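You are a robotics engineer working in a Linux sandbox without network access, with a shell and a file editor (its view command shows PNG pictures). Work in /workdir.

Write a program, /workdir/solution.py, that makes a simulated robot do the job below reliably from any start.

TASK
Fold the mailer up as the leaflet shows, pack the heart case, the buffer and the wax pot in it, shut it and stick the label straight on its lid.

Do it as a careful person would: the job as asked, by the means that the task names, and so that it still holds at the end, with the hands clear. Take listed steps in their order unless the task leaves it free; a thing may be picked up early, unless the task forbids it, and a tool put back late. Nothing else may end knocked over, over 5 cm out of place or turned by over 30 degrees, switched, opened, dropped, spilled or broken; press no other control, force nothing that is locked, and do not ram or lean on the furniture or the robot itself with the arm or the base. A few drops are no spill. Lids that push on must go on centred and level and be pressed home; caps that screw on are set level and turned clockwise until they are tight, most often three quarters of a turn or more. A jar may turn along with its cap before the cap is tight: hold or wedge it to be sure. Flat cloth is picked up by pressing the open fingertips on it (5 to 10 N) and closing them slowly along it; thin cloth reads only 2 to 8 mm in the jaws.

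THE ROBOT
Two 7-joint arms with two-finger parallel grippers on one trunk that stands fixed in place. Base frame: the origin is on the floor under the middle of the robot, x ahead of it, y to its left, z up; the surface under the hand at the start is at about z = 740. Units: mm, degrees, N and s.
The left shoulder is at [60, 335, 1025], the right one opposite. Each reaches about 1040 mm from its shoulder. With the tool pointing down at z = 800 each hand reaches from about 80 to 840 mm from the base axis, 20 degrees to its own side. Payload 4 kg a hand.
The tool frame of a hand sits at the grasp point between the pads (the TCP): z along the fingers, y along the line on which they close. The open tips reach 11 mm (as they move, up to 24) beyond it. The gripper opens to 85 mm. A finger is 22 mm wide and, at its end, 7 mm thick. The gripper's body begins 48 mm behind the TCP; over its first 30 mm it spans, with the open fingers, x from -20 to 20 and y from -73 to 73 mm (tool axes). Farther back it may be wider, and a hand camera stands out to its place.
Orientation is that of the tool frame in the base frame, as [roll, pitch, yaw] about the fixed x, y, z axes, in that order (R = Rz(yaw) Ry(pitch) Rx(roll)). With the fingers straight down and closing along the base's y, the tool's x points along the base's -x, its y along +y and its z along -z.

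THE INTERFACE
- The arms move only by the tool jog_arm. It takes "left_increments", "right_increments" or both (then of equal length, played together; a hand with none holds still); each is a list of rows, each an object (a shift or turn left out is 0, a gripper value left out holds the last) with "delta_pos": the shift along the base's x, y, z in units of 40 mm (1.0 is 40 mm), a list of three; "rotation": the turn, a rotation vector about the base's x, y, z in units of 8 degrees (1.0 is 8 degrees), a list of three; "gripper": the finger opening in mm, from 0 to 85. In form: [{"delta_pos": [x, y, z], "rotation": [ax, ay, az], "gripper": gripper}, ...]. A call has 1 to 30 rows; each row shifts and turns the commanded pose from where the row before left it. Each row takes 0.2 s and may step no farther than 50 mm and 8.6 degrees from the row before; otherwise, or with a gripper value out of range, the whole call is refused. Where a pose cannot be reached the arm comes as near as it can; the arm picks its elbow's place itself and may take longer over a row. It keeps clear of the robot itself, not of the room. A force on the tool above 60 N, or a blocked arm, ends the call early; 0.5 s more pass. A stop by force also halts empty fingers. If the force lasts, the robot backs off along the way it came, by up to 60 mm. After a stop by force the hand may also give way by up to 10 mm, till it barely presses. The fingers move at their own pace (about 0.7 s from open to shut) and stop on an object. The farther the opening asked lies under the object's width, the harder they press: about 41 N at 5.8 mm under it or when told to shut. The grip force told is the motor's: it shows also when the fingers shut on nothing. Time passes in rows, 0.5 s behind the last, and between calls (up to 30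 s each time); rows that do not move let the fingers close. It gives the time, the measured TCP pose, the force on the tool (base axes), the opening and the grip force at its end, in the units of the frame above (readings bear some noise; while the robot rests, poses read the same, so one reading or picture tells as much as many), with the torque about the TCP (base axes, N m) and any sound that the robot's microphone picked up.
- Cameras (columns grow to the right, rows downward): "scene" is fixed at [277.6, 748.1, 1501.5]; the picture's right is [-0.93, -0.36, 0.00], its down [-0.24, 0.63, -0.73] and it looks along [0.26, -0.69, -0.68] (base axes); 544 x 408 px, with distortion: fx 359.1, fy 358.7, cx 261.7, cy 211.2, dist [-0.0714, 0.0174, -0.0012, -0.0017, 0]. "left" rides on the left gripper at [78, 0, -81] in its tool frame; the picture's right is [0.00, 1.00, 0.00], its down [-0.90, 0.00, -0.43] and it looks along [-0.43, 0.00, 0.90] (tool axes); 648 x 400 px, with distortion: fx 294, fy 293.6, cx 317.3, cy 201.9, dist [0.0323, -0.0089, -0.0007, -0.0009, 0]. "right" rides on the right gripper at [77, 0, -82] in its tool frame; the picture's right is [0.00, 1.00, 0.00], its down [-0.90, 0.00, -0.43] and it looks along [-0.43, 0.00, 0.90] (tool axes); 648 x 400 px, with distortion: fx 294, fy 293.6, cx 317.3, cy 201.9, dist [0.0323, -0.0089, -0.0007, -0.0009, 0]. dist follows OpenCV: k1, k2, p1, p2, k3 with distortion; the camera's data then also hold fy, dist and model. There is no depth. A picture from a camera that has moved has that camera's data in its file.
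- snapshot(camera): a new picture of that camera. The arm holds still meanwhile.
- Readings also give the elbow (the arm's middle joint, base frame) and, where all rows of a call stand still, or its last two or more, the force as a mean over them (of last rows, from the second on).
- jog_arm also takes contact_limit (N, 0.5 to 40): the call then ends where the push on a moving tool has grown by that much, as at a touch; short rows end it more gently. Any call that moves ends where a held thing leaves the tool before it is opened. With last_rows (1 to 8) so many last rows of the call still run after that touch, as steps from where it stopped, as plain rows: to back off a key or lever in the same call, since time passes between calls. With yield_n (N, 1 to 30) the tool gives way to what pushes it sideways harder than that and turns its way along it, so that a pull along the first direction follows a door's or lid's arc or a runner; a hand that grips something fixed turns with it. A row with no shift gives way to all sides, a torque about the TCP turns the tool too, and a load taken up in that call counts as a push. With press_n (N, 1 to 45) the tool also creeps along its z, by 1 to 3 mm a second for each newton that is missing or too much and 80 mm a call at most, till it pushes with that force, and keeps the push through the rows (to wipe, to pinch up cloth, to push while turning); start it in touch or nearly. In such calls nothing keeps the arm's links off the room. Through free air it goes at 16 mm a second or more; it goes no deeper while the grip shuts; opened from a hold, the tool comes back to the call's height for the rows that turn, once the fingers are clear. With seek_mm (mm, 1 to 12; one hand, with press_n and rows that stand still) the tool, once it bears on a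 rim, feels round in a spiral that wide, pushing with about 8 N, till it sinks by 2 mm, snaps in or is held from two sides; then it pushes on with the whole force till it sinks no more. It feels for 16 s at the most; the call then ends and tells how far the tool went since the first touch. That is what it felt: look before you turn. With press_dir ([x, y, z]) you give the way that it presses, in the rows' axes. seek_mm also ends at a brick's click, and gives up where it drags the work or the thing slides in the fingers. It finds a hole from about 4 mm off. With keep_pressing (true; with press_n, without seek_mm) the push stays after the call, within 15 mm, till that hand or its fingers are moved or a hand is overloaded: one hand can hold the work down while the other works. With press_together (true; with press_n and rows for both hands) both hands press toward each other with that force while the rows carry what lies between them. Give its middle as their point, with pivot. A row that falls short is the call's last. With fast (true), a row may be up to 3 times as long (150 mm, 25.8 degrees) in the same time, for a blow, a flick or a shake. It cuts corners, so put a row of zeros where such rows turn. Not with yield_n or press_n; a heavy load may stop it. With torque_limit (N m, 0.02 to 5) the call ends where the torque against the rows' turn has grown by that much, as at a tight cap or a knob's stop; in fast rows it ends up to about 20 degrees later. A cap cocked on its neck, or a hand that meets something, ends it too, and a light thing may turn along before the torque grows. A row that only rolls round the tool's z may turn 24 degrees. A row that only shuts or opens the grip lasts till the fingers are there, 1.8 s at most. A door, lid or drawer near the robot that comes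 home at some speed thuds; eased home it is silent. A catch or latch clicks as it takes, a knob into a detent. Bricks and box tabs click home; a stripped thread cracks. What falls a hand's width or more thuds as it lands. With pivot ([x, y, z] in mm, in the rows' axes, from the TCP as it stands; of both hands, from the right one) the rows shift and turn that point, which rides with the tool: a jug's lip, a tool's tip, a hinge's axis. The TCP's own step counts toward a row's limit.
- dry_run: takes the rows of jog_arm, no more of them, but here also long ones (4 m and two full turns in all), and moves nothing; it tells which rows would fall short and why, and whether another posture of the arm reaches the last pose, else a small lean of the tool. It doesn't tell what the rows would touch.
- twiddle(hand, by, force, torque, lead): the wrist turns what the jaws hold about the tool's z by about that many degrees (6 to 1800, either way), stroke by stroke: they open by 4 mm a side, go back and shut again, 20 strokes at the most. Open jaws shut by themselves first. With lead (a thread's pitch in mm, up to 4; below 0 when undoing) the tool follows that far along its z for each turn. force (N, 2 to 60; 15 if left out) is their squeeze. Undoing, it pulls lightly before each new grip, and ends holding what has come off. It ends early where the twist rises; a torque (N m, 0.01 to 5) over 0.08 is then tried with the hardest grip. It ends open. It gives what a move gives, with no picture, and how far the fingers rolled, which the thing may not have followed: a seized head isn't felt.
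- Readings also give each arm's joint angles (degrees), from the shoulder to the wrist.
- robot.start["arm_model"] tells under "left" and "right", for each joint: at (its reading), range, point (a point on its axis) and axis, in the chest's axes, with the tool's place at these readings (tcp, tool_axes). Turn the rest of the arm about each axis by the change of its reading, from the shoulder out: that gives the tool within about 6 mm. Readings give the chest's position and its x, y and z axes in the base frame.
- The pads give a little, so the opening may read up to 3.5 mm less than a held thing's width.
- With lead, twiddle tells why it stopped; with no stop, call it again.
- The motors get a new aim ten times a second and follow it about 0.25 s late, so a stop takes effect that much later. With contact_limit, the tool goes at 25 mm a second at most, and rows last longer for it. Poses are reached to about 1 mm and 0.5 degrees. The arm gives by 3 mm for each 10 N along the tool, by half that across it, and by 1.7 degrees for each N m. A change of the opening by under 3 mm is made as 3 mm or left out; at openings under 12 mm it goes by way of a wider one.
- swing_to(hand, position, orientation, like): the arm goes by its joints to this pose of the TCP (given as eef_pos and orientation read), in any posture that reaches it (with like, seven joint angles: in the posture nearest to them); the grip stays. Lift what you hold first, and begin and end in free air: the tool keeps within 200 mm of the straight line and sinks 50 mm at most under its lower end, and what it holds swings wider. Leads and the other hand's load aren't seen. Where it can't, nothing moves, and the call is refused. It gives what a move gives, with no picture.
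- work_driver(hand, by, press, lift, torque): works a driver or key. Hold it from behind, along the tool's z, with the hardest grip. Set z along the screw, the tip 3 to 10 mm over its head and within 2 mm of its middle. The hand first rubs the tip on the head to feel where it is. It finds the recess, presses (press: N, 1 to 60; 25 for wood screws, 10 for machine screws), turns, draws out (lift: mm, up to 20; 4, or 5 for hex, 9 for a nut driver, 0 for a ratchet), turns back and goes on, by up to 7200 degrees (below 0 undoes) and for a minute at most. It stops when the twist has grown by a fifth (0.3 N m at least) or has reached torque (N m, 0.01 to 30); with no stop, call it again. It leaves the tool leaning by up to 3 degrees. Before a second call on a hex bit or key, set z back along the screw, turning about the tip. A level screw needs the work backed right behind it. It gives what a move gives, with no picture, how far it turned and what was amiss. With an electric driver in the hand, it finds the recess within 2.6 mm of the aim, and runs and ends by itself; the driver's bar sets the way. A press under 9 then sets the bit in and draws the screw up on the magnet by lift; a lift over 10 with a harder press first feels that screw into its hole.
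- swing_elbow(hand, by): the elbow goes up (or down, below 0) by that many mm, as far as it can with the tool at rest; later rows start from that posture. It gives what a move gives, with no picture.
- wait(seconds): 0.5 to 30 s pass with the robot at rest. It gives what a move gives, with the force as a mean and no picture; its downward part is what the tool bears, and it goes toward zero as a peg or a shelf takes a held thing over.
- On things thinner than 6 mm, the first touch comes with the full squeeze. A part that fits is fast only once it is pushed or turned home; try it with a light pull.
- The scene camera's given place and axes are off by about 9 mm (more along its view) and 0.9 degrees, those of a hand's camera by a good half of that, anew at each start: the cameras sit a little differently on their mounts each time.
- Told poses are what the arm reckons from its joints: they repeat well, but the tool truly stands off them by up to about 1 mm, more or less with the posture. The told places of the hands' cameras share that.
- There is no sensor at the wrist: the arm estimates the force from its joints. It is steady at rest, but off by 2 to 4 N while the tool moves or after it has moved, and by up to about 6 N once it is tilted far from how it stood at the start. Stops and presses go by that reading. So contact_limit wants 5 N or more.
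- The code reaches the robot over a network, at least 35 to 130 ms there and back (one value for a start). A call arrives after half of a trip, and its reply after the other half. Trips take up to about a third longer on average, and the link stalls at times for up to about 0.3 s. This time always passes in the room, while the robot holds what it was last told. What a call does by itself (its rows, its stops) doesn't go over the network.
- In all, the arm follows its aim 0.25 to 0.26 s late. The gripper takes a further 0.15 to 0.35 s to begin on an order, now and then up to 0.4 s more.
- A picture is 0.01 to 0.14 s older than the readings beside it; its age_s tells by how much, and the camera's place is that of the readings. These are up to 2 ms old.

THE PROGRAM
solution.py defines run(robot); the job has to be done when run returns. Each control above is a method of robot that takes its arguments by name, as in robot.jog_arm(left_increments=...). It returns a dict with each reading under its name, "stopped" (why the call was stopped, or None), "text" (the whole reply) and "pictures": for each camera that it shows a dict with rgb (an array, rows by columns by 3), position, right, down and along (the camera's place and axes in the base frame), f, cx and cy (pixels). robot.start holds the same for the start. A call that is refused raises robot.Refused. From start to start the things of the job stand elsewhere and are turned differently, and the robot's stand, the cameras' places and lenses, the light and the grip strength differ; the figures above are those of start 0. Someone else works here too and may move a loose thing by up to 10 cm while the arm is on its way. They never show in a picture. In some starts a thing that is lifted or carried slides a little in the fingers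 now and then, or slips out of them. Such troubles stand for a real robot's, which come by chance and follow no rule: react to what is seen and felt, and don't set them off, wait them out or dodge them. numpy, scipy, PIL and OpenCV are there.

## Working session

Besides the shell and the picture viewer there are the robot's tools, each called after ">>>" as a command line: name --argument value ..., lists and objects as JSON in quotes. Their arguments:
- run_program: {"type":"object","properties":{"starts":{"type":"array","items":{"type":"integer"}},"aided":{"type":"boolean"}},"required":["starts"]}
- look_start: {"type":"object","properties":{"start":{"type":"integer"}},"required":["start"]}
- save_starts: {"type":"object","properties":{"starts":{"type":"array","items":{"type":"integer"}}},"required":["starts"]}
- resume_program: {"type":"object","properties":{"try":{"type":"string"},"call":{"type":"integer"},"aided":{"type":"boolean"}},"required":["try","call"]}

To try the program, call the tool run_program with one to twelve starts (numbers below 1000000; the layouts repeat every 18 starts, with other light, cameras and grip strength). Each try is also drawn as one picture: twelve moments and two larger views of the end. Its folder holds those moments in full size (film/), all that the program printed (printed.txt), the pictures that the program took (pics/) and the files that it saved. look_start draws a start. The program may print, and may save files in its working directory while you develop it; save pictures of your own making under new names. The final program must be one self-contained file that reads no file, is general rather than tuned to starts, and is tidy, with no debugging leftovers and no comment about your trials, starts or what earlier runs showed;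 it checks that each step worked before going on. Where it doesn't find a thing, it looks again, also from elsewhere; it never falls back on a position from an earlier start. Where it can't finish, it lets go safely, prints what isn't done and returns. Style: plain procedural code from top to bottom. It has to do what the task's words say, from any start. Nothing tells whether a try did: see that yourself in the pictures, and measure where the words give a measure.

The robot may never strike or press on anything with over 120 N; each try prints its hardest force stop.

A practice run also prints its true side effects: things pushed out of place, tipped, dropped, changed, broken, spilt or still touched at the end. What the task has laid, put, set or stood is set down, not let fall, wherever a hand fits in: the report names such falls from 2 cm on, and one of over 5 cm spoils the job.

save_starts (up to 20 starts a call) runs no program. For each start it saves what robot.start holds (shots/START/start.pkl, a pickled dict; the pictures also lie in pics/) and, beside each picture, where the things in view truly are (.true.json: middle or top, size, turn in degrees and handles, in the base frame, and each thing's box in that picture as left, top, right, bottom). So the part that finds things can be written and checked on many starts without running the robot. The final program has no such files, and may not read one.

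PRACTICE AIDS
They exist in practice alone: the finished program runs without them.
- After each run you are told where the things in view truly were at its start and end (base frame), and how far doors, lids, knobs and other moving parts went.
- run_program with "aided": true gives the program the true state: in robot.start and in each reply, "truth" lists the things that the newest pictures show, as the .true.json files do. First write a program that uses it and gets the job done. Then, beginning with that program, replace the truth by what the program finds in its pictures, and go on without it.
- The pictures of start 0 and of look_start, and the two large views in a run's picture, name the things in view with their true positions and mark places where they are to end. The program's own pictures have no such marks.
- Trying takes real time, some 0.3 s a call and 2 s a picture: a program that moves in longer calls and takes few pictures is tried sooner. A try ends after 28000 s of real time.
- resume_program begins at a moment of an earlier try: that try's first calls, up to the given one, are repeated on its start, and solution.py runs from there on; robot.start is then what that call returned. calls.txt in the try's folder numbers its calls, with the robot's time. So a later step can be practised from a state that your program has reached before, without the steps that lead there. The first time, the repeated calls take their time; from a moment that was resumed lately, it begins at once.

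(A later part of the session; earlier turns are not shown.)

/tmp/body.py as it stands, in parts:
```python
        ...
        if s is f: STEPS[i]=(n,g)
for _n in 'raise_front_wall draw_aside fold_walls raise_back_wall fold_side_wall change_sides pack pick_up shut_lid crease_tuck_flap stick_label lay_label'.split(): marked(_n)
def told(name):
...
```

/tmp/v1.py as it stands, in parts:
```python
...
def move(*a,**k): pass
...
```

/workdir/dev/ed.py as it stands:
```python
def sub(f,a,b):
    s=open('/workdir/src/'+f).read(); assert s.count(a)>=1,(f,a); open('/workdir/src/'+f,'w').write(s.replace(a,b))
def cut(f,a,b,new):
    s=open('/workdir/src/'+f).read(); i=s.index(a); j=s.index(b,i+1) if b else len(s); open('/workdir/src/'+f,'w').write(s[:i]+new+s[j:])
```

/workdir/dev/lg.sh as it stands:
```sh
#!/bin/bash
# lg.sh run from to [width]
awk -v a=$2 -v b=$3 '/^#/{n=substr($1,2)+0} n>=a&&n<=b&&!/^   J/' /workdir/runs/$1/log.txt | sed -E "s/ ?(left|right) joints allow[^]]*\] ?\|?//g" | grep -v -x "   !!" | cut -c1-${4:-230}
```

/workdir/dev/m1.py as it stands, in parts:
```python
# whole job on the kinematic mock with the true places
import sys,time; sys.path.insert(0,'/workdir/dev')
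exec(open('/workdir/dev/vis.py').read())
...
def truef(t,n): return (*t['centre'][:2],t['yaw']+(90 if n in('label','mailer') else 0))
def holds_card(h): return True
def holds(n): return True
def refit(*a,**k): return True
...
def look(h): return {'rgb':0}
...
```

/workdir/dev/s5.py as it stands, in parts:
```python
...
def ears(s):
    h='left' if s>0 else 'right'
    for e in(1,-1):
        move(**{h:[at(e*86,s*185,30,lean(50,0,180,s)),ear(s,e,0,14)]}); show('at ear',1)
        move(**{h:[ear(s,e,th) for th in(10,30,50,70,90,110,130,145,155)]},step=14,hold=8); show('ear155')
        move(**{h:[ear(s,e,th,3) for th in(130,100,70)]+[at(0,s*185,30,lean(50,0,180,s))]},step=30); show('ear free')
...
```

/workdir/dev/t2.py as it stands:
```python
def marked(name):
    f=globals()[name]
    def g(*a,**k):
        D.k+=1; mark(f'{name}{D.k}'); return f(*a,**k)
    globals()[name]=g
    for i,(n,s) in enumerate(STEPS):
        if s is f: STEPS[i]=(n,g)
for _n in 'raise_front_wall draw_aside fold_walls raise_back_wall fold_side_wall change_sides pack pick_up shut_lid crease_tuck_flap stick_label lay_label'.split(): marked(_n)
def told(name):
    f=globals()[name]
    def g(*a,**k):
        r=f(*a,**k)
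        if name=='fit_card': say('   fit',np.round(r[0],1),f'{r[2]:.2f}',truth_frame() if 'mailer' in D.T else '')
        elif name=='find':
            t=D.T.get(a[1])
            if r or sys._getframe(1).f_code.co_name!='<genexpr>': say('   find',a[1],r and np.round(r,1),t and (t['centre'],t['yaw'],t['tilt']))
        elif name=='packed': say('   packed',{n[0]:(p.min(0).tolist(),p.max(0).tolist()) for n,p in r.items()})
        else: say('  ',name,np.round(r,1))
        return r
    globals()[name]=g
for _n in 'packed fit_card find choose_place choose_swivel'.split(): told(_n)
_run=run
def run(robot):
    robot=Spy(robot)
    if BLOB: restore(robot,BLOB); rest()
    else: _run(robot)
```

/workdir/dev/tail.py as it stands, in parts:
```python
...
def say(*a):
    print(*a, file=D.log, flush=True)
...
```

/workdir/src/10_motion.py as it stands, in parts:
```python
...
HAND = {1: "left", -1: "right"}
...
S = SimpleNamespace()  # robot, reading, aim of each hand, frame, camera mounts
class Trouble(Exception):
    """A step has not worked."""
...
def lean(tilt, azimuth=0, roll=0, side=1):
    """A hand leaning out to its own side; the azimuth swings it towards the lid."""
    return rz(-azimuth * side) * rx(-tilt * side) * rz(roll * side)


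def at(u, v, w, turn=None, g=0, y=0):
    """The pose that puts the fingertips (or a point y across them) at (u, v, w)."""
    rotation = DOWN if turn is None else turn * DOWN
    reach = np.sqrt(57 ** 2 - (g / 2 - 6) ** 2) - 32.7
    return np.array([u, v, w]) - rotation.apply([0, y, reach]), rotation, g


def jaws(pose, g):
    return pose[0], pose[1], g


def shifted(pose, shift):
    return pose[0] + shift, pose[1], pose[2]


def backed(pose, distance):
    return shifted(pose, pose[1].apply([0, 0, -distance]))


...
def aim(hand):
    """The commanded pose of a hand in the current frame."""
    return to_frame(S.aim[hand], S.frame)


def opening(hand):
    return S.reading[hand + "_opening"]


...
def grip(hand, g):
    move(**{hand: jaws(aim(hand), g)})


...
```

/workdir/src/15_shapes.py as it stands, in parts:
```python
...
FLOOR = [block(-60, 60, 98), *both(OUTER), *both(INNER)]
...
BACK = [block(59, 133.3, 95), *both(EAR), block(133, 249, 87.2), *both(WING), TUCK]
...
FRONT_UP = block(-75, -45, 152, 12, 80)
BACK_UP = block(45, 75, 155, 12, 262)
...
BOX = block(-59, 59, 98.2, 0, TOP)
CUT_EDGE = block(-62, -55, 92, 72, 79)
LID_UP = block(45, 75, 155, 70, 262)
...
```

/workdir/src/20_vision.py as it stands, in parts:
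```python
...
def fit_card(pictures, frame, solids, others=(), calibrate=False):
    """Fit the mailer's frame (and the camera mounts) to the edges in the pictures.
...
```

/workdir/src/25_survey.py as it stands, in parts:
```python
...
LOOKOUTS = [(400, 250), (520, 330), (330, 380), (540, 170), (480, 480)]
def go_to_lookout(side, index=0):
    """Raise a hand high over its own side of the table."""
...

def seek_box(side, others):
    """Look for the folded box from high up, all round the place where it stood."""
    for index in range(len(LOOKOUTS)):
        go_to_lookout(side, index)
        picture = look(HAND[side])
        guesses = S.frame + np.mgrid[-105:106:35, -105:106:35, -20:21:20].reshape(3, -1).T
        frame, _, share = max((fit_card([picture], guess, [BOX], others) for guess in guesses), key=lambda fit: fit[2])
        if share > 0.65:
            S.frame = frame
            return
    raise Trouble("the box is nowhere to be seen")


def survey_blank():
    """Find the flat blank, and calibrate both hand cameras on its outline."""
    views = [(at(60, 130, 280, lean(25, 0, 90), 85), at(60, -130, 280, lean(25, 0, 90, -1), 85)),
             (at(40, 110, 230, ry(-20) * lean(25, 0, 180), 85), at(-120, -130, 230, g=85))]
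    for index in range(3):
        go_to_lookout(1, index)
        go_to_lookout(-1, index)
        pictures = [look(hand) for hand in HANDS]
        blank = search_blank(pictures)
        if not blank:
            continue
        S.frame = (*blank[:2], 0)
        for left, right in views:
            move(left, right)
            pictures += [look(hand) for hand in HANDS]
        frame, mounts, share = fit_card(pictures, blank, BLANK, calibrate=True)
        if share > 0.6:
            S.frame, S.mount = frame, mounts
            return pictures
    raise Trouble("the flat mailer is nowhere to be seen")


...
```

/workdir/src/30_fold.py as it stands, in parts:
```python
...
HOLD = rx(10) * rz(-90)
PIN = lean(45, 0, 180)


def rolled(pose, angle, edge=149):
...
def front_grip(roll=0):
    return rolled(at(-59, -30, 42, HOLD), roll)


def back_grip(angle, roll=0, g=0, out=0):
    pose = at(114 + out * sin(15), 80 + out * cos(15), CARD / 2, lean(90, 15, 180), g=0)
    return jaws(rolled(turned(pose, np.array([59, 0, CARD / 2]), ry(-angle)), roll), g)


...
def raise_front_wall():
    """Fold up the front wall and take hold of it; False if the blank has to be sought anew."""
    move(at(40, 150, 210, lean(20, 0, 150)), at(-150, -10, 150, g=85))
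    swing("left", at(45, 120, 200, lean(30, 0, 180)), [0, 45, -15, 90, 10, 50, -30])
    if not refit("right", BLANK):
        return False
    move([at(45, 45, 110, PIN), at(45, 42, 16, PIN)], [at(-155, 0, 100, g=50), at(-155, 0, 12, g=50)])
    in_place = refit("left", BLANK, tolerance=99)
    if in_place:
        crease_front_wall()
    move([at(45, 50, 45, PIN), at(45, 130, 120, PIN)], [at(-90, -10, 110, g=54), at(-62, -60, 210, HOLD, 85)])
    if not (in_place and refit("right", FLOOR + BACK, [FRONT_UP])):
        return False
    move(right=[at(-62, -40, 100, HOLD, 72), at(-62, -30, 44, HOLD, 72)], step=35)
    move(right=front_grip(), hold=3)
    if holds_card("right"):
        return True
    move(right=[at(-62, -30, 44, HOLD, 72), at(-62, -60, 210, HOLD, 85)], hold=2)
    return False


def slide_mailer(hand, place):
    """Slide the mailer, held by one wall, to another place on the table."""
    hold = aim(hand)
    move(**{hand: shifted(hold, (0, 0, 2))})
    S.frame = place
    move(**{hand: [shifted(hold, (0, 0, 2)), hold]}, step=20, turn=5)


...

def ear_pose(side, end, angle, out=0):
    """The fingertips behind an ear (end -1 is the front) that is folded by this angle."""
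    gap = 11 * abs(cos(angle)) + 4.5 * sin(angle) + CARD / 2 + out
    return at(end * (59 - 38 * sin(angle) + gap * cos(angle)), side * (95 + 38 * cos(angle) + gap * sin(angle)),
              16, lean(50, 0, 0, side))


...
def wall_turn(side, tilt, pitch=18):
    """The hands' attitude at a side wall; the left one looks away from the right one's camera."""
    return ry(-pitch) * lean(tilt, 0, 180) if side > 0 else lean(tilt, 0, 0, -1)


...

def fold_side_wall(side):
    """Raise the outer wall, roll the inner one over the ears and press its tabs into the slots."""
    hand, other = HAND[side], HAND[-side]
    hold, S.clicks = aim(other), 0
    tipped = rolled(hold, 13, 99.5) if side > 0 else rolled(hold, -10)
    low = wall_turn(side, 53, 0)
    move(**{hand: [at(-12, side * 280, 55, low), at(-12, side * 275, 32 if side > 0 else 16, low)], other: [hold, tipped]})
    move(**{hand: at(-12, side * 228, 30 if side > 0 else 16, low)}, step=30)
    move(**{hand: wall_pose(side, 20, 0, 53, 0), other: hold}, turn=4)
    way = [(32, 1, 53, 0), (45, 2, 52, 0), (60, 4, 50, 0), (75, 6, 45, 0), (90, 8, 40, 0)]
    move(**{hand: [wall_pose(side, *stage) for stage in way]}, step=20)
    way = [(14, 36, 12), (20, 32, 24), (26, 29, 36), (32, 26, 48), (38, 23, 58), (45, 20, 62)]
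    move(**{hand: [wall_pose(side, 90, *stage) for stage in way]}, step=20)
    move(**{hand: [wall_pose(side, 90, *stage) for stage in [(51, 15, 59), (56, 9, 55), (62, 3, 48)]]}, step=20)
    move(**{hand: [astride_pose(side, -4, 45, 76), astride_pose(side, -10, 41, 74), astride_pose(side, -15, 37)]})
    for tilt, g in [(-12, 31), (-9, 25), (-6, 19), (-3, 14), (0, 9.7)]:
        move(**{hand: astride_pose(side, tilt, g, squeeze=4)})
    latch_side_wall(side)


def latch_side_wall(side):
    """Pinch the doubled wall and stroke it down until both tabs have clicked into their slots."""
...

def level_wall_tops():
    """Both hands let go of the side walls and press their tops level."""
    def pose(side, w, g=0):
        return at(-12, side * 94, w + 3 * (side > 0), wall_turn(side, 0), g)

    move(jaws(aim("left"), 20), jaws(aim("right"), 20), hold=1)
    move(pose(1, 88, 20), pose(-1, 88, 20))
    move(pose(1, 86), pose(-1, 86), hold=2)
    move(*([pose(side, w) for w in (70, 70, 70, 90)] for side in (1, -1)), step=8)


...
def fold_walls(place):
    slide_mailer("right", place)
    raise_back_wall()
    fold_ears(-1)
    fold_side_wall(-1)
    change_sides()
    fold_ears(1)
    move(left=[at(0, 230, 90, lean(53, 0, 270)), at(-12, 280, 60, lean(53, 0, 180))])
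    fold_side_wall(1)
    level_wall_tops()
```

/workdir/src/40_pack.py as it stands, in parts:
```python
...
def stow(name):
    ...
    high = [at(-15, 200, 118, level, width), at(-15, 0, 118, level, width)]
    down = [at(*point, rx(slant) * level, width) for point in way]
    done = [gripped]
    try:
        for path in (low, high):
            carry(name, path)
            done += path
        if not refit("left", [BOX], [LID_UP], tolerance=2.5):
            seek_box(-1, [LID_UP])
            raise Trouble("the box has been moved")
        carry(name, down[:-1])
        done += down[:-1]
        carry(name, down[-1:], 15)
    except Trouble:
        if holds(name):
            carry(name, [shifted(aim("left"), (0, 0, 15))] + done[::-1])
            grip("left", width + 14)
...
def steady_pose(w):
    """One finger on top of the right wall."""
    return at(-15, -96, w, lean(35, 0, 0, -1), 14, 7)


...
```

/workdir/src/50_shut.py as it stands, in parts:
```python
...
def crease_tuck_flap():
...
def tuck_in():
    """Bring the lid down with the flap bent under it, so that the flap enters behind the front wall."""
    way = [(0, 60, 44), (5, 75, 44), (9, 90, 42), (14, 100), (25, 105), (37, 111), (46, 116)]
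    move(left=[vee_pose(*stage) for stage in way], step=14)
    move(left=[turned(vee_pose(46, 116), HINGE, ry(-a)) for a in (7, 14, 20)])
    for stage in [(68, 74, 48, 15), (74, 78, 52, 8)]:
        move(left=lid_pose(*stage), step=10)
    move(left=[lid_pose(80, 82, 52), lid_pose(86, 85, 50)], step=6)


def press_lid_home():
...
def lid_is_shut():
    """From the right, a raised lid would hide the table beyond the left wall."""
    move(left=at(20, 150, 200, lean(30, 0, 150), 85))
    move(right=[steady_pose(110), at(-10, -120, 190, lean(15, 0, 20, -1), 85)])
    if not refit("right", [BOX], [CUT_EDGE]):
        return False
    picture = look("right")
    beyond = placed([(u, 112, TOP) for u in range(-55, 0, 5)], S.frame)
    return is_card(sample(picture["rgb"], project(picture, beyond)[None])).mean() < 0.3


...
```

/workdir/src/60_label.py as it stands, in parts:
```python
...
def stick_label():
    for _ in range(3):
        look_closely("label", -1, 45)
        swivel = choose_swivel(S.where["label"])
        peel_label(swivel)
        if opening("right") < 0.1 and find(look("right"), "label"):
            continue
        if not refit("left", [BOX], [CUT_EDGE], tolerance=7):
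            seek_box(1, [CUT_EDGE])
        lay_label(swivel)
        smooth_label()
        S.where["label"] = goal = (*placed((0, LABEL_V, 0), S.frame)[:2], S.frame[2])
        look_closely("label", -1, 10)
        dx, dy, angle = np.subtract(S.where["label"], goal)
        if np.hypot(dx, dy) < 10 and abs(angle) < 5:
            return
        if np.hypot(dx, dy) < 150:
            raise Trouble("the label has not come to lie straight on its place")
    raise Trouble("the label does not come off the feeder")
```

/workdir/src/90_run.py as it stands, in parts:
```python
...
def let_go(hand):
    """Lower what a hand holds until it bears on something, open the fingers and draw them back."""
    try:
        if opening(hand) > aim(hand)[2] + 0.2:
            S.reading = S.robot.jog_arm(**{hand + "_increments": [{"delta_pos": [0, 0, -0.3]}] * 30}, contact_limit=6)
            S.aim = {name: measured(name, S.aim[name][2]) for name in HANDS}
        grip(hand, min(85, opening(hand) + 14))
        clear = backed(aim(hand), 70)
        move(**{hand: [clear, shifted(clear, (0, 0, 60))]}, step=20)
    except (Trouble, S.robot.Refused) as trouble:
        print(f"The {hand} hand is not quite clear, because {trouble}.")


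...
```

```bash
cd /workdir && dev/lg.sh 072_start25 0 999 260; dev/lg.sh 070_start1 66 80 200
```

```text
#58 t126 rest: L[59.8,80.4,55.6] g3.1 F[1,3,8] R[-12.0,-95.3,27.1] g9.2 F[-1,-3,6] |[502,-35,741]3/0 bw=89 rbe=90 rfe=90 riw=119 row=90 rwt=61
#59 t127 rest: R[-11.4,-95.1,19.1] g9.2 F[-1,-5,8] |[502,-35,741]3/0 fw=82
#60 t128 rest: R[-11.3,-95.3,12.6] g9.2 F[0,-6,8] |[502,-35,741]3/0 
#61 t129 rest: R[-11.0,-95.2,7.6] g9.7 F[-1,-5,7] |[502,-35,741]3/0 
#62 t130 rest: R[-11.1,-95.1,6.4] g9.7 F[-4,-6,18] |[502,-35,741]3/0 riw=115 rwt=65
#63 t131 rest: R[-10.7,-95.2,5.6] g9.2 F[-5,-7,32] |[502,-35,741]3/0 riw=110 rwt=70
open to 10 under load
#64 t133 rest: R[-11.0,-93.6,4.9] g12.4 F[-4,-5,29] |[502,-35,741]3/0 riw=102 rwt=77
#65 t134 rest: |[502,-35,741]3/0 riw=99 rwt=81
   !! heard: click, click
#66 t135 rest: R[-10.3,-93.4,4.2] g12.4 F[-4,-6,33] |[502,-35,741]3/0 fw=84 riw=96 rwt=85
#67 t136 rest: R[-10.2,-93.4,3.9] g12.8 F[-5,-7,37] |[502,-35,741]3/0 riw=92 rwt=88
#68 t138 rest: R[-9.8,-95.1,3.9] g9.2 F[-5,-8,37] |[502,-35,741]4/0 fw=88 riw=88 rwt=92
#66 t117 fold_side_wall: R[-12.0,-94.4,32.7] g9.2 F[-1,-2,-3] |[502,57,742]-1/0 
#67 t120 latch_side_wall: R[-7.7,-94.5,6.6] g9.2 F[-1,-6,26] |[502,57,741]-1/0 riw=109 rwt=71
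#68 t122 latch_side_wall: R[-7.2,-93.7,7.9] g13.6 F[0,0,1] |[502,57,741]-1/0 rwt=67
#69 t124 latch_side_wall: L[58.7,79.7,54.3] g3.2 F[0,0,4] R[-12.0,-94.5,39.6] g13.6 F[-2,0,-1] |[502,55,744]0/1 riw=116 rwt=57
#70 t125 latch_side_wall: R[-12.1,-96.3,38.8] g9.2 F[-1,-3,-1] |[502,55,743]0/1 riw=120 rwt=59
#71 t129 latch_side_wall: L[59.2,82.1,53.9] g2.8 F[1,0,1] R[-7.5,-94.5,5.8] g9.2 F[-2,0,0] |[503,57,742]0/0 riw=99 rwt=81
   !! heard: click, click | stopped in row 11 (right hand): the held thing left the tool; the commanded pose is now the measured one
#72 t130 latch_side_wall: L[59.7,82.1,53.8] g2.8 F[1,4,4] R[-7.3,-94.3,5.5] g9.2 F[-3,-6,29] |[503,57,741]0/0 fw=88
#73 t132 latch_side_wall: L[59.6,79.9,54.1] g2.8 F[1,0,6] R[-7.9,-95.8,6.4] g19.6 F[-1,1,0] |[503,56,741]0/0 
#74 t133 latch_side_wall: R[-11.7,-94.7,39.3] g19.6 F[-1,1,-1] |[502,55,742]0/0 
MARK change_sides7 74
#75 t135 change_sides: R[-11.8,-96.7,39.0] g9.7 F[-3,-2,-1] |[502,55,741]0/0 
#76 t135 change_sides: L[59.7,80.1,55.5] g2.8 F[1,3,1] |[503,56,742]0/0 
#77 t136 change_sides: L[59.6,80.3,56.8] g36.1 F[0,-1,1] R[-12.0,-94.6,38.9] g9.7 F[-1,0,-1] |[502,57,742]0/0 
#78 t143 change_sides: L[-36.3,201.8,78.5] g0.0 F[1,0,2] |[502,57,742]0/0 
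#79 t145 change_sides: L[-57.8,193.3,64.6] g0.0 F[1,0,0] |[502,57,741]0/0 
#80 t146 fold_ears: L[-91.6,131.3,15.2] g0.0 F[0,1,2] |[502,57,742]0/0 
```

```bash
cd /workdir && grep -n "MARK" runs/071_start26/log.txt | tr '\n' ' '; dev/lg.sh 071_start26 86 175 200 | grep -v "^#.* pic"
```

```text
21:MARK raise_front_wall1 10 52:MARK fold_walls2 25 57:MARK raise_back_wall3 27 86:MARK fold_side_wall4 41 121:MARK change_sides5 57 146:MARK fold_side_wall6 69 186:MARK pack7 88 193:MARK pick_up8 91 222:MARK pick_up9 105 251:MARK pick_up10 119 304:MARK shut_lid11 145 339:MARK crease_tuck_flap12 162 388:MARK stick_label13 186 406:MARK lay_label14 194 #86 t170 level_wall_tops: L[-11.5,95.6,91.4] g19.6 F[1,0,0] R[-12.1,-94.6,88.1] g19.6 F[-2,0,-2] |[514,-8,741]4/0 
#87 t172 level_wall_tops: L[-11.5,95.5,89.1] g0.0 F[1,0,1] R[-11.9,-93.9,85.5] g0.0 F[-1,0,-2] |[514,-8,741]4/0 
#88 t174 level_wall_tops: L[-11.9,95.2,93.8] g0.0 F[2,0,1] R[-11.2,-94.6,89.9] g0.0 F[-1,2,-1] |[514,-8,741]4/0 
MARK pack7 88
#89 t176 pack: L[-30.3,201.4,320.2] g85.2 F[1,0,0] R[-20.1,-249.4,200.0] g14.0 F[-1,0,0] |[514,-8,741]4/0 
#90 t179 pack: L[-30.4,265.1,319.6] g85.2 F[1,-1,0] |[514,-8,741]4/0 
#91 t181 pack: L[-15.2,264.9,140.2] g85.2 F[1,0,1] |[514,-8,741]4/0 
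MARK pick_up8 91
#92 t182 look_closely: L[55.0,368.0,142.6] g85.2 F[1,0,0] |[514,-8,741]4/0 
   find heart case [ 573.5  361.9 -129.9] ([574.0, 363.0, 748.0], 50.0, 0)
   find heart case [ 573.   361.9 -129.9] ([574.0, 363.0, 748.0], 50.0, 0)
#98 t190 carry: L[-15.2,265.0,42.7] g55.6 F[1,0,1] |[514,-8,741]4/0  h[-14,266,44]0/0
#99 t192 carry: L[-15.2,-0.1,117.1] g55.6 F[1,0,0] |[514,-8,741]4/0  h[-14,0,119]0/0
   fit [513.7  -8.6   4.3] 0.99 (514.0, -8.0, 4.0)
#101 t194 carry: L[4.4,-47.1,75.3] g55.6 F[1,1,0] |[514,-8,741]4/0  h[6,-47,77]0/20
#102 t196 carry: L[3.7,-46.8,18.1] g55.6 F[1,0,1] |[514,-8,741]4/0  h[5,-46,20]0/19
#103 t197 stow: L[3.7,-46.4,19.5] g60.8 F[1,0,0] |[514,-8,741]4/0  h[5,-48,11]0/0
#104 t199 stow: L[-15.2,0.1,119.1] g60.8 F[0,0,1] |[514,-8,741]4/0 
#105 t201 pack: L[-15.1,264.6,139.6] g84.8 F[2,0,0] |[514,-8,741]4/0 
MARK pick_up9 105
#106 t203 look_closely: L[179.1,262.8,133.0] g84.8 F[1,0,0] |[514,-8,741]4/0 
   find buffer [731.  259.2  28.8] ([732.0, 261.0, 748.0], -151.0, 0)
   find buffer [733.4 258.9  29.2] ([732.0, 261.0, 748.0], -151.0, 0)
#112 t212 carry: L[-14.5,264.4,41.7] g70.0 F[2,-1,-1] |[514,-8,741]4/0  b[-11,264,45]90/0
#113 t216 carry: L[-14.0,-0.3,117.9] g70.0 F[0,1,0] |[514,-8,741]4/0  b[-11,0,121]90/0
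   fit [513.5  -8.5   4.3] 0.98 (514.0, -8.0, 4.0)
#115 t217 carry: L[-25.4,28.9,69.8] g70.0 F[2,0,0] |[514,-8,741]4/0  b[-22,28,73]90/15
#116 t219 carry: L[-25.7,29.0,16.1] g70.0 F[1,1,0] |[514,-8,741]4/0  b[-23,28,20]90/15
#117 t220 stow: L[-25.7,28.6,17.7] g75.2 F[1,1,0] |[514,-8,741]4/0  h[6,-54,11]3/0 b[-23,30,11]90/0
#118 t222 stow: L[-14.8,-0.9,119.7] g75.2 F[1,0,-1] |[514,-8,741]4/0 
#119 t225 pack: L[-14.6,264.0,141.2] g85.2 F[0,0,1] |[514,-8,741]4/0 
MARK pick_up10 119
#120 t226 look_closely: L[-53.8,291.9,146.7] g85.2 F[2,-1,0] |[514,-8,741]4/0 
   find wax pot [448.4 278.1  86.9] ([448.0, 279.0, 748.0], -90.0, 0)
   find wax pot [447.3 276.7  63.2] ([448.0, 279.0, 748.0], -90.0, 0)
#126 t234 carry: L[-14.6,263.5,41.8] g49.6 F[1,0,0] |[514,-8,741]4/0  w[-11,263,42]-169/0
#127 t236 carry: L[-14.3,-1.3,117.1] g49.6 F[2,1,0] |[514,-8,741]4/0  w[-11,-1,117]-169/0
   fit [513.6  -8.7   4.3] 0.99 (514.0, -8.0, 4.0)
#129 t238 carry: L[20.6,26.2,90.2] g49.6 F[0,0,0] |[514,-8,741]4/0  w[24,26,90]-169/10
#130 t240 carry: L[28.3,27.0,15.2] g49.6 F[1,0,3] |[514,-8,741]4/0  w[31,27,15]-170/9
#131 t241 stow: L[27.8,26.9,15.1] g54.8 F[1,0,0] |[514,-8,741]4/0  w[31,27,11]-170/0
#132 t243 stow: L[-14.1,-1.0,119.2] g54.8 F[1,1,-1] |[514,-8,741]4/0 
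#133 t244 packed: L[8.9,-1.3,135.3] g85.2 F[1,1,0] |[514,-8,741]4/0 
   fit [513.4  -8.7   4.2] 0.97 (514.0, -8.0, 4.0)
   packed {'h': ([-39, -82], [52, -24]), 'b': ([-41, -5], [-3, 62]), 'w': ([8, 3], [55, 49])}
#136 t247 draw_off_wall: L[7.1,-54.8,29.2] g0.0 F[1,0,1] |[514,-8,741]4/0 
#137 t249 steady_box: R[-14.6,-101.9,110.3] g14.0 F[-2,0,-1] gap6/145 |[514,-8,741]4/0 
   fit [514.4  -9.4   4.2] 0.91 (514.0, -8.0, 4.0)
#139 t250 steady_box: R[-15.2,-101.7,77.4] g14.0 F[-2,0,0] gap13/166 |[514,-8,741]4/0 
#140 t252 steady_box: R[-14.6,-101.0,72.0] g16.8 F[-8,-5,25] gap11/170 |[514,-8,741]4/0 riw=96 rwt=85
#141 t254 draw_off_wall: L[7.7,-37.5,29.6] g0.0 F[1,0,1] |[515,-8,741]4/0  h[8,-39,11]1/0
#142 t257 draw_off_wall: L[-2.3,-18.8,109.8] g0.0 F[1,0,1] R[-19.8,-248.8,198.7] g14.0 F[-2,0,0] |[515,-8,741]4/0 
#143 t259 packed: L[9.1,-1.2,135.5] g84.8 F[0,0,0] |[515,-8,741]4/0 
   fit [513.4  -8.7   4.3] 0.97 (515.0, -8.0, 4.0)
   packed {'h': ([-38, -66], [50, -11]), 'b': ([-41, -6], [-3, 62]), 'w': ([8, 3], [55, 49])}
MARK shut_lid11 145
#146 t264 fold_wings: L[-48.9,169.4,180.0] g0.0 F[2,0,1] R[-19.8,-169.1,208.6] g36.0 F[-2,0,0] |[515,-8,741]4/0 
#147 t266 fold_wings: L[-50.2,170.2,180.0] g0.0 F[2,1,2] |[515,-8,741]4/0 
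#148 t269 take_corner: R[59.5,-58.4,172.4] g36.0 F[-2,-1,0] |[515,-8,741]4/0 
#149 t271 take_corner: R[59.4,-57.7,171.7] g2.8 F[-1,-2,3] |[513,-9,741]4/0 
#150 t273 fold_wing: L[83.9,131.9,136.7] g0.0 F[1,0,1] |[513,-8,741]4/0 
#151 t277 fold_wing: L[43.8,42.0,136.8] g0.0 F[-3,3,1] R[60.7,-58.1,171.5] g3.2 F[1,-1,3] |[515,-7,742]3/0 llw=172 b[-18,30,11]89/0 w[35,26,12]-171/0
#152 t281 fold_wing: |[516,-8,742]3/0 
#153 t284 fold_wing: L[0.8,159.2,150.3] g0.0 F[1,0,0] R[59.3,-57.5,171.5] g3.2 F[0,-1,3] |[514,-8,741]4/0 llw=100
#154 t286 fold_wings: L[10.3,168.7,220.8] g36.0 F[2,0,0] |[514,-8,741]4/0 
#155 t289 take_corner: L[59.6,56.9,173.5] g36.0 F[3,0,2] |[514,-8,741]4/0 
#156 t290 take_corner: L[59.5,57.7,172.9] g3.2 F[1,1,2] |[514,-8,742]4/0 
#157 t292 fold_wings: R[58.7,-57.1,170.9] g30.0 F[-2,1,1] |[515,-9,741]4/0 
#158 t294 fold_wings: R[9.8,-190.0,199.3] g0.0 F[-3,0,1] |[515,-9,742]4/0 
#159 t298 fold_wing: R[82.6,-132.1,134.6] g0.0 F[-3,-1,0] |[515,-8,742]4/0 
#160 t301 fold_wing: R[43.7,-43.4,134.8] g0.0 F[-4,-1,1] |[516,-8,742]5/0 rlw=172
#161 t306 fold_wing: |[516,-9,741]5/0 
#162 t309 fold_wing: R[0.2,-159.8,148.8] g0.0 F[-3,0,1] |[515,-9,742]4/0 rlw=100
MARK crease_tuck_flap12 162
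#163 t310 steady_box: R[-15.4,-100.7,109.7] g14.0 F[-2,0,0] |[514,-9,742]4/0 
   fit [514.5  -9.3   4.2] 0.93 (514.0, -9.0, 4.0)
#165 t311 steady_box: R[-15.7,-101.7,76.9] g14.0 F[-2,0,0] |[515,-9,741]4/0 
#166 t313 steady_box: R[-15.2,-101.9,71.9] g16.4 F[-9,-8,28] |[515,-9,741]4/0 
#167 t315 crease_tuck_flap: L[59.0,57.0,173.3] g24.0 F[2,0,1] |[515,-8,741]4/0 
#168 t317 crease_tuck_flap: L[58.9,57.2,240.2] g30.0 F[1,1,1] |[515,-8,741]4/0 fw=90
#169 t318 crease_tuck_flap: L[59.4,56.3,240.4] g3.2 F[1,1,1] |[515,-8,741]4/0 
#170 t324 crease_tuck_flap: L[18.5,57.2,192.1] g2.8 F[1,1,4] |[515,-8,741]4/0 lid=-2 tf=92
#171 t325 crease_tuck_flap: L[26.5,57.4,222.9] g3.2 F[1,1,1] |[515,-8,741]4/0 lid=-0 tf=51
#172 t326 crease_tuck_flap: L[26.6,57.6,222.1] g24.0 F[2,1,1] |[515,-8,741]4/0 
#173 t332 crease_tuck_flap: L[72.0,-1.3,239.8] g44.0 F[1,0,0] R[-14.0,-100.9,71.8] g17.2 F[-7,-5,27] |[515,-7,741]4/0 
#174 t336 tuck_in: L[-13.2,-1.8,123.1] g50.8 F[-2,0,3] |[515,-7,741]4/0 lid=46 tf=109
#175 t337 tuck_in: L[-22.7,-1.6,96.6] g50.8 F[-2,-2,3] |[515,-7,741]4/0 lid=64 tf=112
```

```bash
cd /workdir && dev/lg.sh 071_start26 174 190 220 | grep -v "^#.* pic"; echo; dev/lg.sh 071_start23 160 190 220 | grep -v "^#.* pic"; ls runs/071_start26 runs/071_start26/film | head -80 | tr '\n' ' '
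```

```text
#174 t336 tuck_in: L[-13.2,-1.8,123.1] g50.8 F[-2,0,3] |[515,-7,741]4/0 lid=46 tf=109
#175 t337 tuck_in: L[-22.7,-1.6,96.6] g50.8 F[-2,-2,3] |[515,-7,741]4/0 lid=64 tf=112
#176 t338 tuck_in: L[-30.3,-0.6,100.4] g48.0 F[1,0,1] R[-13.9,-101.0,73.0] g14.4 F[-5,-2,6] |[515,-7,741]4/0 tf=106
   !! stopped in row 1 (left hand): the held thing left the tool; the commanded pose is now the measured one
#177 t340 tuck_in: R[-13.4,-97.9,70.9] g17.2 F[-5,0,24] |[515,-7,741]4/0 lid=65 riw=86 rwt=94
#178 t341 tuck_in: L[-40.9,0.3,97.0] g53.2 F[2,0,4] |[515,-7,741]4/0 lid=71 tf=103
#179 t343 tuck_in: L[-45.0,-0.4,93.1] g52.8 F[6,1,13] gap22/174 |[515,-7,741]4/0 lid=77 rlw=109 tf=100
#180 t345 press_lid_home: L[-38.7,-0.6,86.1] g56.4 F[12,2,22] gap15/178 |[515,-7,741]4/0 lid=80
#181 t348 press_lid_home: L[-50.5,-0.7,72.4] g51.6 F[2,0,6] gap12/179 |[515,-7,741]4/0 lid=91 rlw=126 tf=88
#182 t350 press_lid_home: L[-48.0,-0.1,98.5] g50.4 F[0,-1,0] |[515,-7,741]4/0 
#183 t352 lid_is_shut: L[19.8,149.2,200.7] g85.2 F[2,0,1] |[515,-7,741]4/0 
#184 t354 lid_is_shut: R[-9.9,-120.1,189.0] g85.2 F[-3,2,-1] |[515,-10,742]4/0  h[9,-41,11]1/0 b[-19,27,11]90/0 w[34,24,11]-170/0
   fit [514.3 -10.8   4.2] 0.98 (515.0, -10.0, 4.0)
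MARK stick_label13 186
#187 t357 look_closely: R[146.2,-372.6,189.9] g85.2 F[1,0,0] |[515,-10,742]4/0 
   find label [ 743.9 -374.3  -25.4] ([744.0, -374.0, 815.0], -116.0, 0)
   choose_swivel 0
#189 t361 peel_label: R[161.1,-317.1,85.9] g32.8 F[-1,1,2] |[515,-10,742]4/0 
#190 t363 peel_label: R[196.2,-336.4,78.7] g32.8 F[-1,2,1] |[515,-10,742]4/0 

#160 t319 fold_wing: L[60.5,58.1,172.8] g3.2 F[2,-1,2] R[44.5,-42.2,134.8] g0.0 F[-3,0,0] |[444,31,742]1/0 llw=98 rlw=172 h[5,-38,11]2/0
#161 t324 fold_wing: |[444,31,742]1/0 
#162 t326 fold_wing: L[59.1,57.2,172.7] g3.2 F[0,-3,2] R[0.8,-160.1,149.4] g0.0 F[1,2,-2] |[441,30,742]0/0 rlw=100 h[2,-38,11]2/0
MARK crease_tuck_flap12 162
#163 t327 steady_box: R[-14.4,-102.1,110.0] g14.0 F[2,1,-1] |[441,30,742]1/0 
   fit [439.4  29.9   0.6] 0.94 (441.0, 30.0, 0.0)
#165 t328 steady_box: R[-15.3,-100.9,77.2] g14.0 F[0,1,0] |[441,30,742]0/0 
#166 t330 steady_box: R[-13.9,-101.5,71.3] g15.6 F[-5,-6,33] |[441,30,741]1/0 
#167 t331 crease_tuck_flap: L[58.7,57.3,173.2] g24.0 F[0,-2,1] |[441,30,741]1/0 
#168 t333 crease_tuck_flap: L[59.0,58.0,240.2] g30.0 F[-1,-5,3] |[441,31,741]1/0 fw=90
#169 t334 crease_tuck_flap: L[58.6,57.5,240.3] g2.8 F[0,-5,3] |[441,31,741]1/0 
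#170 t340 crease_tuck_flap: L[18.7,57.6,191.5] g2.8 F[-1,-4,5] |[442,31,741]0/0 lid=-3 tf=93
#171 t341 crease_tuck_flap: L[26.0,57.6,222.8] g2.8 F[0,-4,3] |[442,31,741]0/0 lid=-1 tf=51
#172 t343 crease_tuck_flap: L[26.4,57.9,223.1] g24.0 F[0,-3,2] |[442,31,741]0/0 
#173 t349 crease_tuck_flap: L[72.3,0.9,240.7] g44.0 F[0,0,1] |[442,31,741]0/0 
#174 t353 tuck_in: L[-11.8,1.0,123.7] g50.0 F[-2,0,5] |[442,31,741]0/0 lid=47 tf=110
#175 t354 tuck_in: L[-21.7,1.4,96.5] g50.0 F[0,3,3] |[442,31,741]0/0 lid=64 tf=113
#176 t355 tuck_in: L[-31.2,1.4,100.7] g48.4 F[2,1,2] R[-13.2,-100.0,72.6] g14.0 F[0,1,2] |[442,31,741]0/0 tf=106
   !! stopped in row 1 (left hand): the held thing left the tool; the commanded pose is now the measured one
#177 t356 tuck_in: L[-31.9,0.2,100.5] g48.4 F[3,2,4] R[-13.3,-100.1,71.4] g16.0 F[-2,-2,31] |[442,31,741]0/0 
#178 t358 tuck_in: L[-41.6,-0.4,95.9] g52.8 F[1,0,4] |[442,31,741]0/0 lid=72 tf=103
#179 t359 tuck_in: L[-50.9,-0.7,83.8] g49.6 F[3,-1,2] gap18/178 |[442,31,741]0/0 lid=85 tf=95
#180 t360 press_lid_home: L[-48.1,-0.2,72.8] g50.8 F[3,2,11] gap12/182 |[442,31,741]0/0 lid=91 tf=88
#181 t364 press_lid_home: gap12/182 |[442,31,741]0/0 
#182 t366 press_lid_home: L[-47.9,-0.7,97.2] g49.6 F[1,2,1] gap25/174 |[442,31,741]0/0 
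#183 t368 lid_is_shut: L[20.9,149.5,200.0] g85.2 F[1,-1,0] |[442,31,741]0/0 bw=91
#184 t370 lid_is_shut: R[-9.5,-120.1,189.2] g84.8 F[1,0,-1] |[442,29,741]0/0  h[2,-40,11]1/0 w[31,26,11]-102/0
   fit [439.7  28.1   0.2] 0.97 (442.0, 29.0, 0.0)
MARK stick_label13 186
#187 t373 look_closely: R[149.1,-370.0,198.0] g84.8 F[2,0,-1] |[442,29,741]0/0 
   find label [ 627.8 -341.9   38.4] ([629.0, -342.0, 815.0], -52.0, 0)
   choose_swivel 0
#189 t375 peel_label: R[114.3,-384.2,87.9] g32.0 F[2,2,1] |[442,29,741]0/0 
#190 t377 peel_label: R[145.1,-361.0,78.6] g32.0 F[3,2,-1] |[442,29,741]0/0 
runs/071_start26: calls.txt film film.png log.txt mark_change_sides5.pkl mark_crease_tuck_flap12.pkl mark_fold_side_wall4.pkl mark_fold_side_wall6.pkl mark_fold_walls2.pkl mark_lay_label14.pkl mark_pack7.pkl mark_pick_up10.pkl mark_pick_up8.pkl mark_pick_up9.pkl mark_raise_back_wall3.pkl mark_raise_front_wall1.pkl mark_shut_lid11.pkl mark_stick_label13.pkl pic003.pkl pic004.pkl pic006.pkl pic007.pkl pic009.pkl pic010.pkl pic013.pkl pic015.pkl pic023.pkl pic035.pkl pic093.pkl pic095.pkl pic100.pkl pic107.pkl pic109.pkl pic114.pkl pic121.pkl pic123.pkl pic128.pkl pic134.pkl pic135.pkl pic138.pkl pic144.pkl pic145.pkl pic164.pkl pic185.pkl pic186.pkl pic188.pkl pic194.pkl pic216.pkl pics printed.txt solution.py  runs/071_start26/film: 00_0s.png 01_25s.png 02_45s.png 03_73s.png 04_100s.png 05_129s.png 06_155s.png 07_194s.png 08_243s.png 09_301s.png 10_354s.png 11_421s.png 
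```

```bash
cd /workdir && cp -r src /tmp/src_071 && cat > /tmp/e.py <<'EOF'
import sys; sys.path.insert(0,'/workdir/dev')
from ed import *
cut('25_survey.py','def seek_box(','def survey_blank','''def seek_mailer(side, solids, others):
    """Look for the mailer from high up, all round the place where it stood."""
    for index in range(len(LOOKOUTS)):
        go_to_lookout(side, index)
        picture = look(HAND[side])
        guesses = S.frame + np.mgrid[-105:106:35, -105:106:35, -20:21:20].reshape(3, -1).T
        frame, _, share = max((fit_card([picture], guess, solids, others) for guess in guesses), key=lambda fit: fit[2])
        if share > 0.65:
            S.frame = frame
            return
    raise Trouble("the mailer is nowhere to be seen")


''')
sub('40_pack.py','seek_box(-1, [LID_UP])','seek_mailer(-1, [BOX], [LID_UP])')
sub('60_label.py','seek_box(1, [CUT_EDGE])','seek_mailer(1, [BOX], [CUT_EDGE])')
sub('30_fold.py','PIN = lean(45, 0, 180)\n','PIN = lean(45, 0, 180)\nOVER_FRONT = at(-62, -60, 210, HOLD, 85)\n')
cut('30_fold.py','    move([at(45, 50, 45, PIN)','def ear_pose','''    move([at(45, 50, 45, PIN), at(45, 130, 120, PIN)], [at(-90, -10, 110, g=54), OVER_FRONT])
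    return in_place and take_front_wall()


def take_front_wall():
    if not refit("right", FLOOR + BACK, [FRONT_UP]):
        return False
    move(right=[at(-62, -40, 100, HOLD, 72), at(-62, -30, 44, HOLD, 72)], step=35)
    move(right=front_grip(), hold=3)
    if holds_card("right"):
        return True
    move(right=[at(-62, -30, 44, HOLD, 72), OVER_FRONT], hold=2)
    return False


def take_back_wall(place):
    """The right hand slides the blank to its place and tips it, so that the left one can grip the back wall."""
    for _ in range(5):
        move(right=shifted(front_grip(), (0, 0, 2)))
        S.frame = place
        move(right=[shifted(front_grip(), (0, 0, 2)), front_grip()], step=20, turn=5)
        move(left=back_grip(0, 17, 36, 86), right=front_grip(17), turn=6)
        move(left=back_grip(0, 17, 36), step=30)
        grip("left", 0)
        if holds_card("left") and holds_card("right"):
            return
        grip("left", 36)
        move(left=back_grip(0, 17, 36, 86))
        move(right=front_grip(5))
        grip("right", 44)
        move(right=[backed(aim("right"), 65), OVER_FRONT])
        if not take_front_wall():
            seek_mailer(-1, FLOOR + BACK, [FRONT_UP])
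            move(right=OVER_FRONT)
            if not take_front_wall():
                break
    raise Trouble("the back wall does not come into the fingers")


def raise_back_wall():
    """Both hands lower the blank again while the left one folds up the back wall, which it keeps."""
    way = [(15, 17), (30, 16), (45, 13), (60, 9), (75, 4), (90, 0)]
    move(left=[back_grip(*stage) for stage in way], right=[front_grip(roll) for _, roll in way], turn=6)
    move(left=shifted(aim("left"), (0, 0, -4)))
    grip("right", 44)
    move(right=[backed(aim("right"), 65), at(-30, -130, 190, lean(15, 0, 20, -1), 85)])
    refit("right", FLOOR, [FRONT_UP, BACK_UP], tolerance=6)


''')
sub('30_fold.py','''def fold_side_wall(side):
    """Raise the outer wall, roll the inner one over the ears and press its tabs into the slots."""
    hand, other = HAND[side], HAND[-side]
    hold, S.clicks = aim(other), 0
''','''def double_side_wall(side):
    """While the other hand tips the mailer, get under the outer wall, raise it and roll the inner one over the ears."""
    hand, other = HAND[side], HAND[-side]
    hold = aim(other)
''')
cut('30_fold.py','''    latch_side_wall(side)


def latch''','def level_wall_tops','''    return opening(hand) > 8


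def latch_side_wall(side):
    """Press the doubled wall down with the palm, pinching and easing it in turn, until both tabs have clicked."""
    def pose(w, g):
        return jaws(at(-12, side * 94.5, w, wall_turn(side, 0), 6), g)

    for depth, g in [(0, 6), (3, 12), (5, 6), (6, 11), (8, 6), (8.5, 12)]:
        move(**{HAND[side]: pose((0.5 if side > 0 else -9.5) - depth, g)}, step=5, hold=2 * (depth > 0))
        if S.clicks > 1:
            break
    grip(HAND[side], 20 if S.clicks > 1 else 40)
    move(**{HAND[side]: pose(40, aim(HAND[side])[2])}, step=20)
    return S.clicks > 1


def fold_side_wall(side):
    hand, other = HAND[side], HAND[-side]
    for _ in range(3):
        S.clicks = 0
        if double_side_wall(side) and latch_side_wall(side):
            return
        grip(hand, 60)
        move(**{hand: [backed(aim(hand), 110), at(-12, side * 280, 150, wall_turn(side, 53, 0))]})
        grip(other, 18)
        grip(other, 0)
    raise Trouble(f"the tabs of the {hand} wall have not clicked home")


''')
sub('30_fold.py','''    slide_mailer("right", place)
    raise_back_wall()''','''    take_back_wall(place)
    raise_back_wall()''')
sub('50_shut.py','''    for stage in [(68, 74, 48, 15)''','''    move(right=[steady_pose(90), shifted(steady_pose(110), (0, -40, 0))], step=20)
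    for stage in [(68, 74, 48, 15)''')
sub('50_shut.py','move(right=[steady_pose(110), at(-10, -120, 190, lean(15, 0, 20, -1), 85)])','move(right=at(-10, -120, 190, lean(15, 0, 20, -1), 85))')
sub('90_run.py','min(85, opening(hand) + 14)','np.clip(opening(hand) + 12, 44, 85)')
EOF
python /tmp/e.py && sed -i 's/fold_walls raise_back_wall fold_side_wall/fold_walls fold_side_wall/; s/crease_tuck_flap stick/crease_tuck_flap tuck_in stick/' dev/t2.py && sed -i 's/^def holds_card(h): return True/def holds_card(h): return True\n_d=double_side_wall\ndef double_side_wall(s): _d(s); return True/' dev/m1.py && python dev/m1.py "[0,12,14]" && cat > /tmp/x1.py <<'EOF'
def rest():
    tuck_in(); press_lid_home(); say(lid_is_shut()); stick_label()
EOF
cat > /tmp/x1.py <<'EOF'
def rest():
    crease_tuck_flap(); tuck_in(); press_lid_home(); say(lid_is_shut())
EOF
cat dev/t2.py /tmp/x1.py > /tmp/body.py && python dev/build.py /tmp/body.py runs/071_start26/mark_crease_tuck_flap12.pkl
```

```text
0 [517,-25,-16]>[517,-9,4] sw0 flipr@peel_label:32 t391 ok
12 [462,100,-25]>[432,108,0] sw25 flipl@carry:57 flipr@fold_ears:108 t393 ok
14 [467,4,-34]>[437,108,4] w[527,344]>[527,404] !10h[407,350]>[383,422] !39b[324,171]>[324,351] b[324,351]>[360,399] sw35 flipl@carry:57 flipr@lay_label:46 t419 ok
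```

>>> resume_program --try "071_start26" --call 162 --aided true

```text
start 26: the program ran to its end; ended at 355 s after 25 calls; force stops 0; side effects: none; picture: runs/073_start26/film.png
truly, at the start (base frame, mm): mailer middle [560.0, -95.0, 741.0], turned -80.0 degrees; heart case middle [574.0, 363.0, 748.0], turned 50.0 degrees; mailer inside top [564.0, -95.0, 743.0], turned -80.0 degrees; buffer middle [732.0, 261.0, 748.0], turned -151.0 degrees; wax pot middle [448.0, 279.0, 748.0], turned -90.0 degrees; label middle [744.0, -374.0, 815.0], turned -116.0 degrees; mailer right front ear middle [488.0, -231.0, 741.0], turned to -0.0 degrees (shut 90.0, open 0.0); mailer left inner wall middle [523.0, 119.0, 741.0], turned to 0.0 degrees (shut 90.0, open 0.0); mailer right outer wall middle [584.0, -229.0, 741.0], turned to -0.0 degrees (shut 90.0, open 0.0); mailer front wall middle [466.0, -112.0, 741.0], turned to -0.0 degrees (shut 90.0, open 0.0); mailer right wall top middle [591.0, -269.0, 741.0], turned to 0.0 degrees (shut 90.0, open 0.0); mailer left wall top middle [530.0, 79.0, 741.0], turned to 0.0 degrees (shut 90.0, open 0.0); mailer right inner wall middle [598.0, -309.0, 741.0], turned to 0.0 degrees (shut 90.0, open 0.0); mailer left outer wall middle [537.0, 39.0, 741.0], turned to -0.0 degrees (shut 90.0, open 0.0); mailer right back ear middle [675.0, -198.0, 741.0], turned to 0.0 degrees (shut 90.0, open 0.0); mailer left front ear middle [446.0, 8.0, 741.0], turned to -0.0 degrees (shut 90.0, open 0.0)
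truly, at the end (base frame, mm): mailer middle [500.0, -8.0, 741.0], turned -86.0 degrees; heart case middle [509.0, -48.0, 751.0], turned 4.0 degrees; mailer inside top [504.0, -8.0, 743.0], turned -86.0 degrees; buffer middle [477.0, 19.0, 751.0], turned 94.0 degrees; wax pot middle [530.0, 20.0, 751.0], turned -166.0 degrees; label middle [744.0, -374.0, 815.0], turned -116.0 degrees; mailer right wall top middle [506.0, -103.0, 817.0], turned to 90.2 degrees (shut 90.0, open 0.0); mailer left wall top middle [493.0, 87.0, 817.0], turned to 85.8 degrees (shut 90.0, open 0.0); mailer right lid wing middle [507.0, -90.0, 787.0], turned to 99.8 degrees (shut 90.0, open 0.0); mailer right outer wall middle [507.0, -107.0, 779.0], turned to 89.6 degrees (shut 90.0, open 0.0); mailer right back ear middle [538.0, -101.0, 777.0], turned to 89.5 degrees (shut 90.0, open 0.0); mailer right front ear middle [474.0, -106.0, 778.0], turned to 89.5 degrees (shut 90.0, open 0.0); mailer lid middle [500.0, -8.0, 814.0], turned to 91.4 degrees (shut 90.0, open 0.0); mailer left lid wing middle [496.0, 74.0, 787.0], turned to 100.0 degrees (shut 90.0, open 0.0); mailer left back ear middle [525.0, 89.0, 777.0], turned to 89.5 degrees (shut 90.0, open 0.0); mailer left outer wall middle [493.0, 90.0, 779.0], turned to 89.7 degrees (shut 90.0, open 0.0)
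truly, parts that move: mailer right front ear turns from 90 (shut) to 0 (open) degrees: -0 at the start, -38.8 to 154.9 on the way, 89.5 at the end; mailer left inner wall turns from 90 (shut) to 0 (open) degrees: 0 at the start, 0 to 105.4 on the way, 93.7 at the end; mailer right outer wall turns from 90 (shut) to 0 (open) degrees: -0 at the start, -0 to 90.4 on the way, 89.6 at the end; mailer front wall turns from 90 (shut) to 0 (open) degrees: -0 at the start, -0 to 149.8 on the way, 89.4 at the end; mailer right wall top turns from 90 (shut) to 0 (open) degrees: 0 at the start, -0.2 to 90.9 on the way, 90.2 at the end; mailer left wall top turns from 90 (shut) to 0 (open) degrees: 0 at the start, 0 to 99.4 on the way, 85.8 at the end; mailer right inner wall turns from 90 (shut) to 0 (open) degrees: 0 at the start, 0 to 112 on the way, 89.2 at the end; mailer left outer wall turns from 90 (shut) to 0 (open) degrees: -0 at the start, -0 to 90.3 on the way, 89.7 at the end
```

```bash
cd /workdir && dev/lg.sh 073_start26 173 190 220 | grep -v "^#.* pic"
```

```text
#173 t333 crease_tuck_flap: L[72.4,-1.8,240.5] g44.0 F[0,-2,0] |[516,-8,741]4/0 bw=89
MARK tuck_in2 173
#174 t336 tuck_in: L[-12.2,-1.8,125.2] g51.2 F[-2,1,5] R[-13.9,-100.7,71.1] g17.2 F[-6,-3,26] |[516,-8,741]4/0 lid=44 tf=108
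#175 t338 tuck_in: L[-22.1,-1.6,96.1] g50.8 F[-1,0,2] |[516,-8,741]4/0 lid=64 tf=112
#176 t340 tuck_in: R[-14.8,-142.2,104.8] g14.0 F[-2,0,-1] |[517,-8,741]4/0 riw=89
#177 t341 tuck_in: L[-31.6,-1.5,100.3] g49.6 F[3,0,2] |[508,-8,741]4/0 tf=109 h[1,-38,11]1/0 b[-26,31,11]90/0 w[27,27,11]-170/0
#178 t343 tuck_in: L[-40.2,-1.2,97.4] g52.8 F[2,0,3] |[504,-8,741]4/0 lid=68 tf=105 h[-2,-38,11]-0/0 b[-30,31,11]90/0 w[23,27,11]-170/0
#179 t344 tuck_in: L[-50.1,-1.5,84.2] g50.0 F[0,-1,2] |[500,-8,741]4/0 lid=84 tf=96 h[-7,-39,11]-0/0 b[-34,30,11]90/0 w[19,27,11]-170/0
#180 t346 press_lid_home: L[-49.2,-1.5,74.2] g52.0 F[-1,1,9] |[500,-8,741]4/0 lid=91 tf=88
#181 t349 press_lid_home: |[500,-8,741]4/0 
#182 t350 press_lid_home: L[-47.8,-0.7,94.4] g50.0 F[0,-1,-1] |[500,-8,741]4/0 
   !! stopped in row 3 (left hand): the held thing left the tool; the commanded pose is now the measured one
#183 t351 press_lid_home: L[-48.0,-0.6,98.4] g50.0 F[0,0,-1] R[-14.9,-141.8,106.1] g14.0 F[-2,1,-1] |[500,-8,741]4/0 
#184 t353 lid_is_shut: L[19.5,150.3,199.5] g84.8 F[1,1,1] |[500,-8,741]4/0 low=90
#185 t355 lid_is_shut: R[-10.2,-119.1,190.9] g85.2 F[-2,1,-1] |[500,-8,741]4/0 lbe=90
   fit [505.5  -8.4   4.1] 0.68 (500.0, -8.0, 4.0)
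True
```

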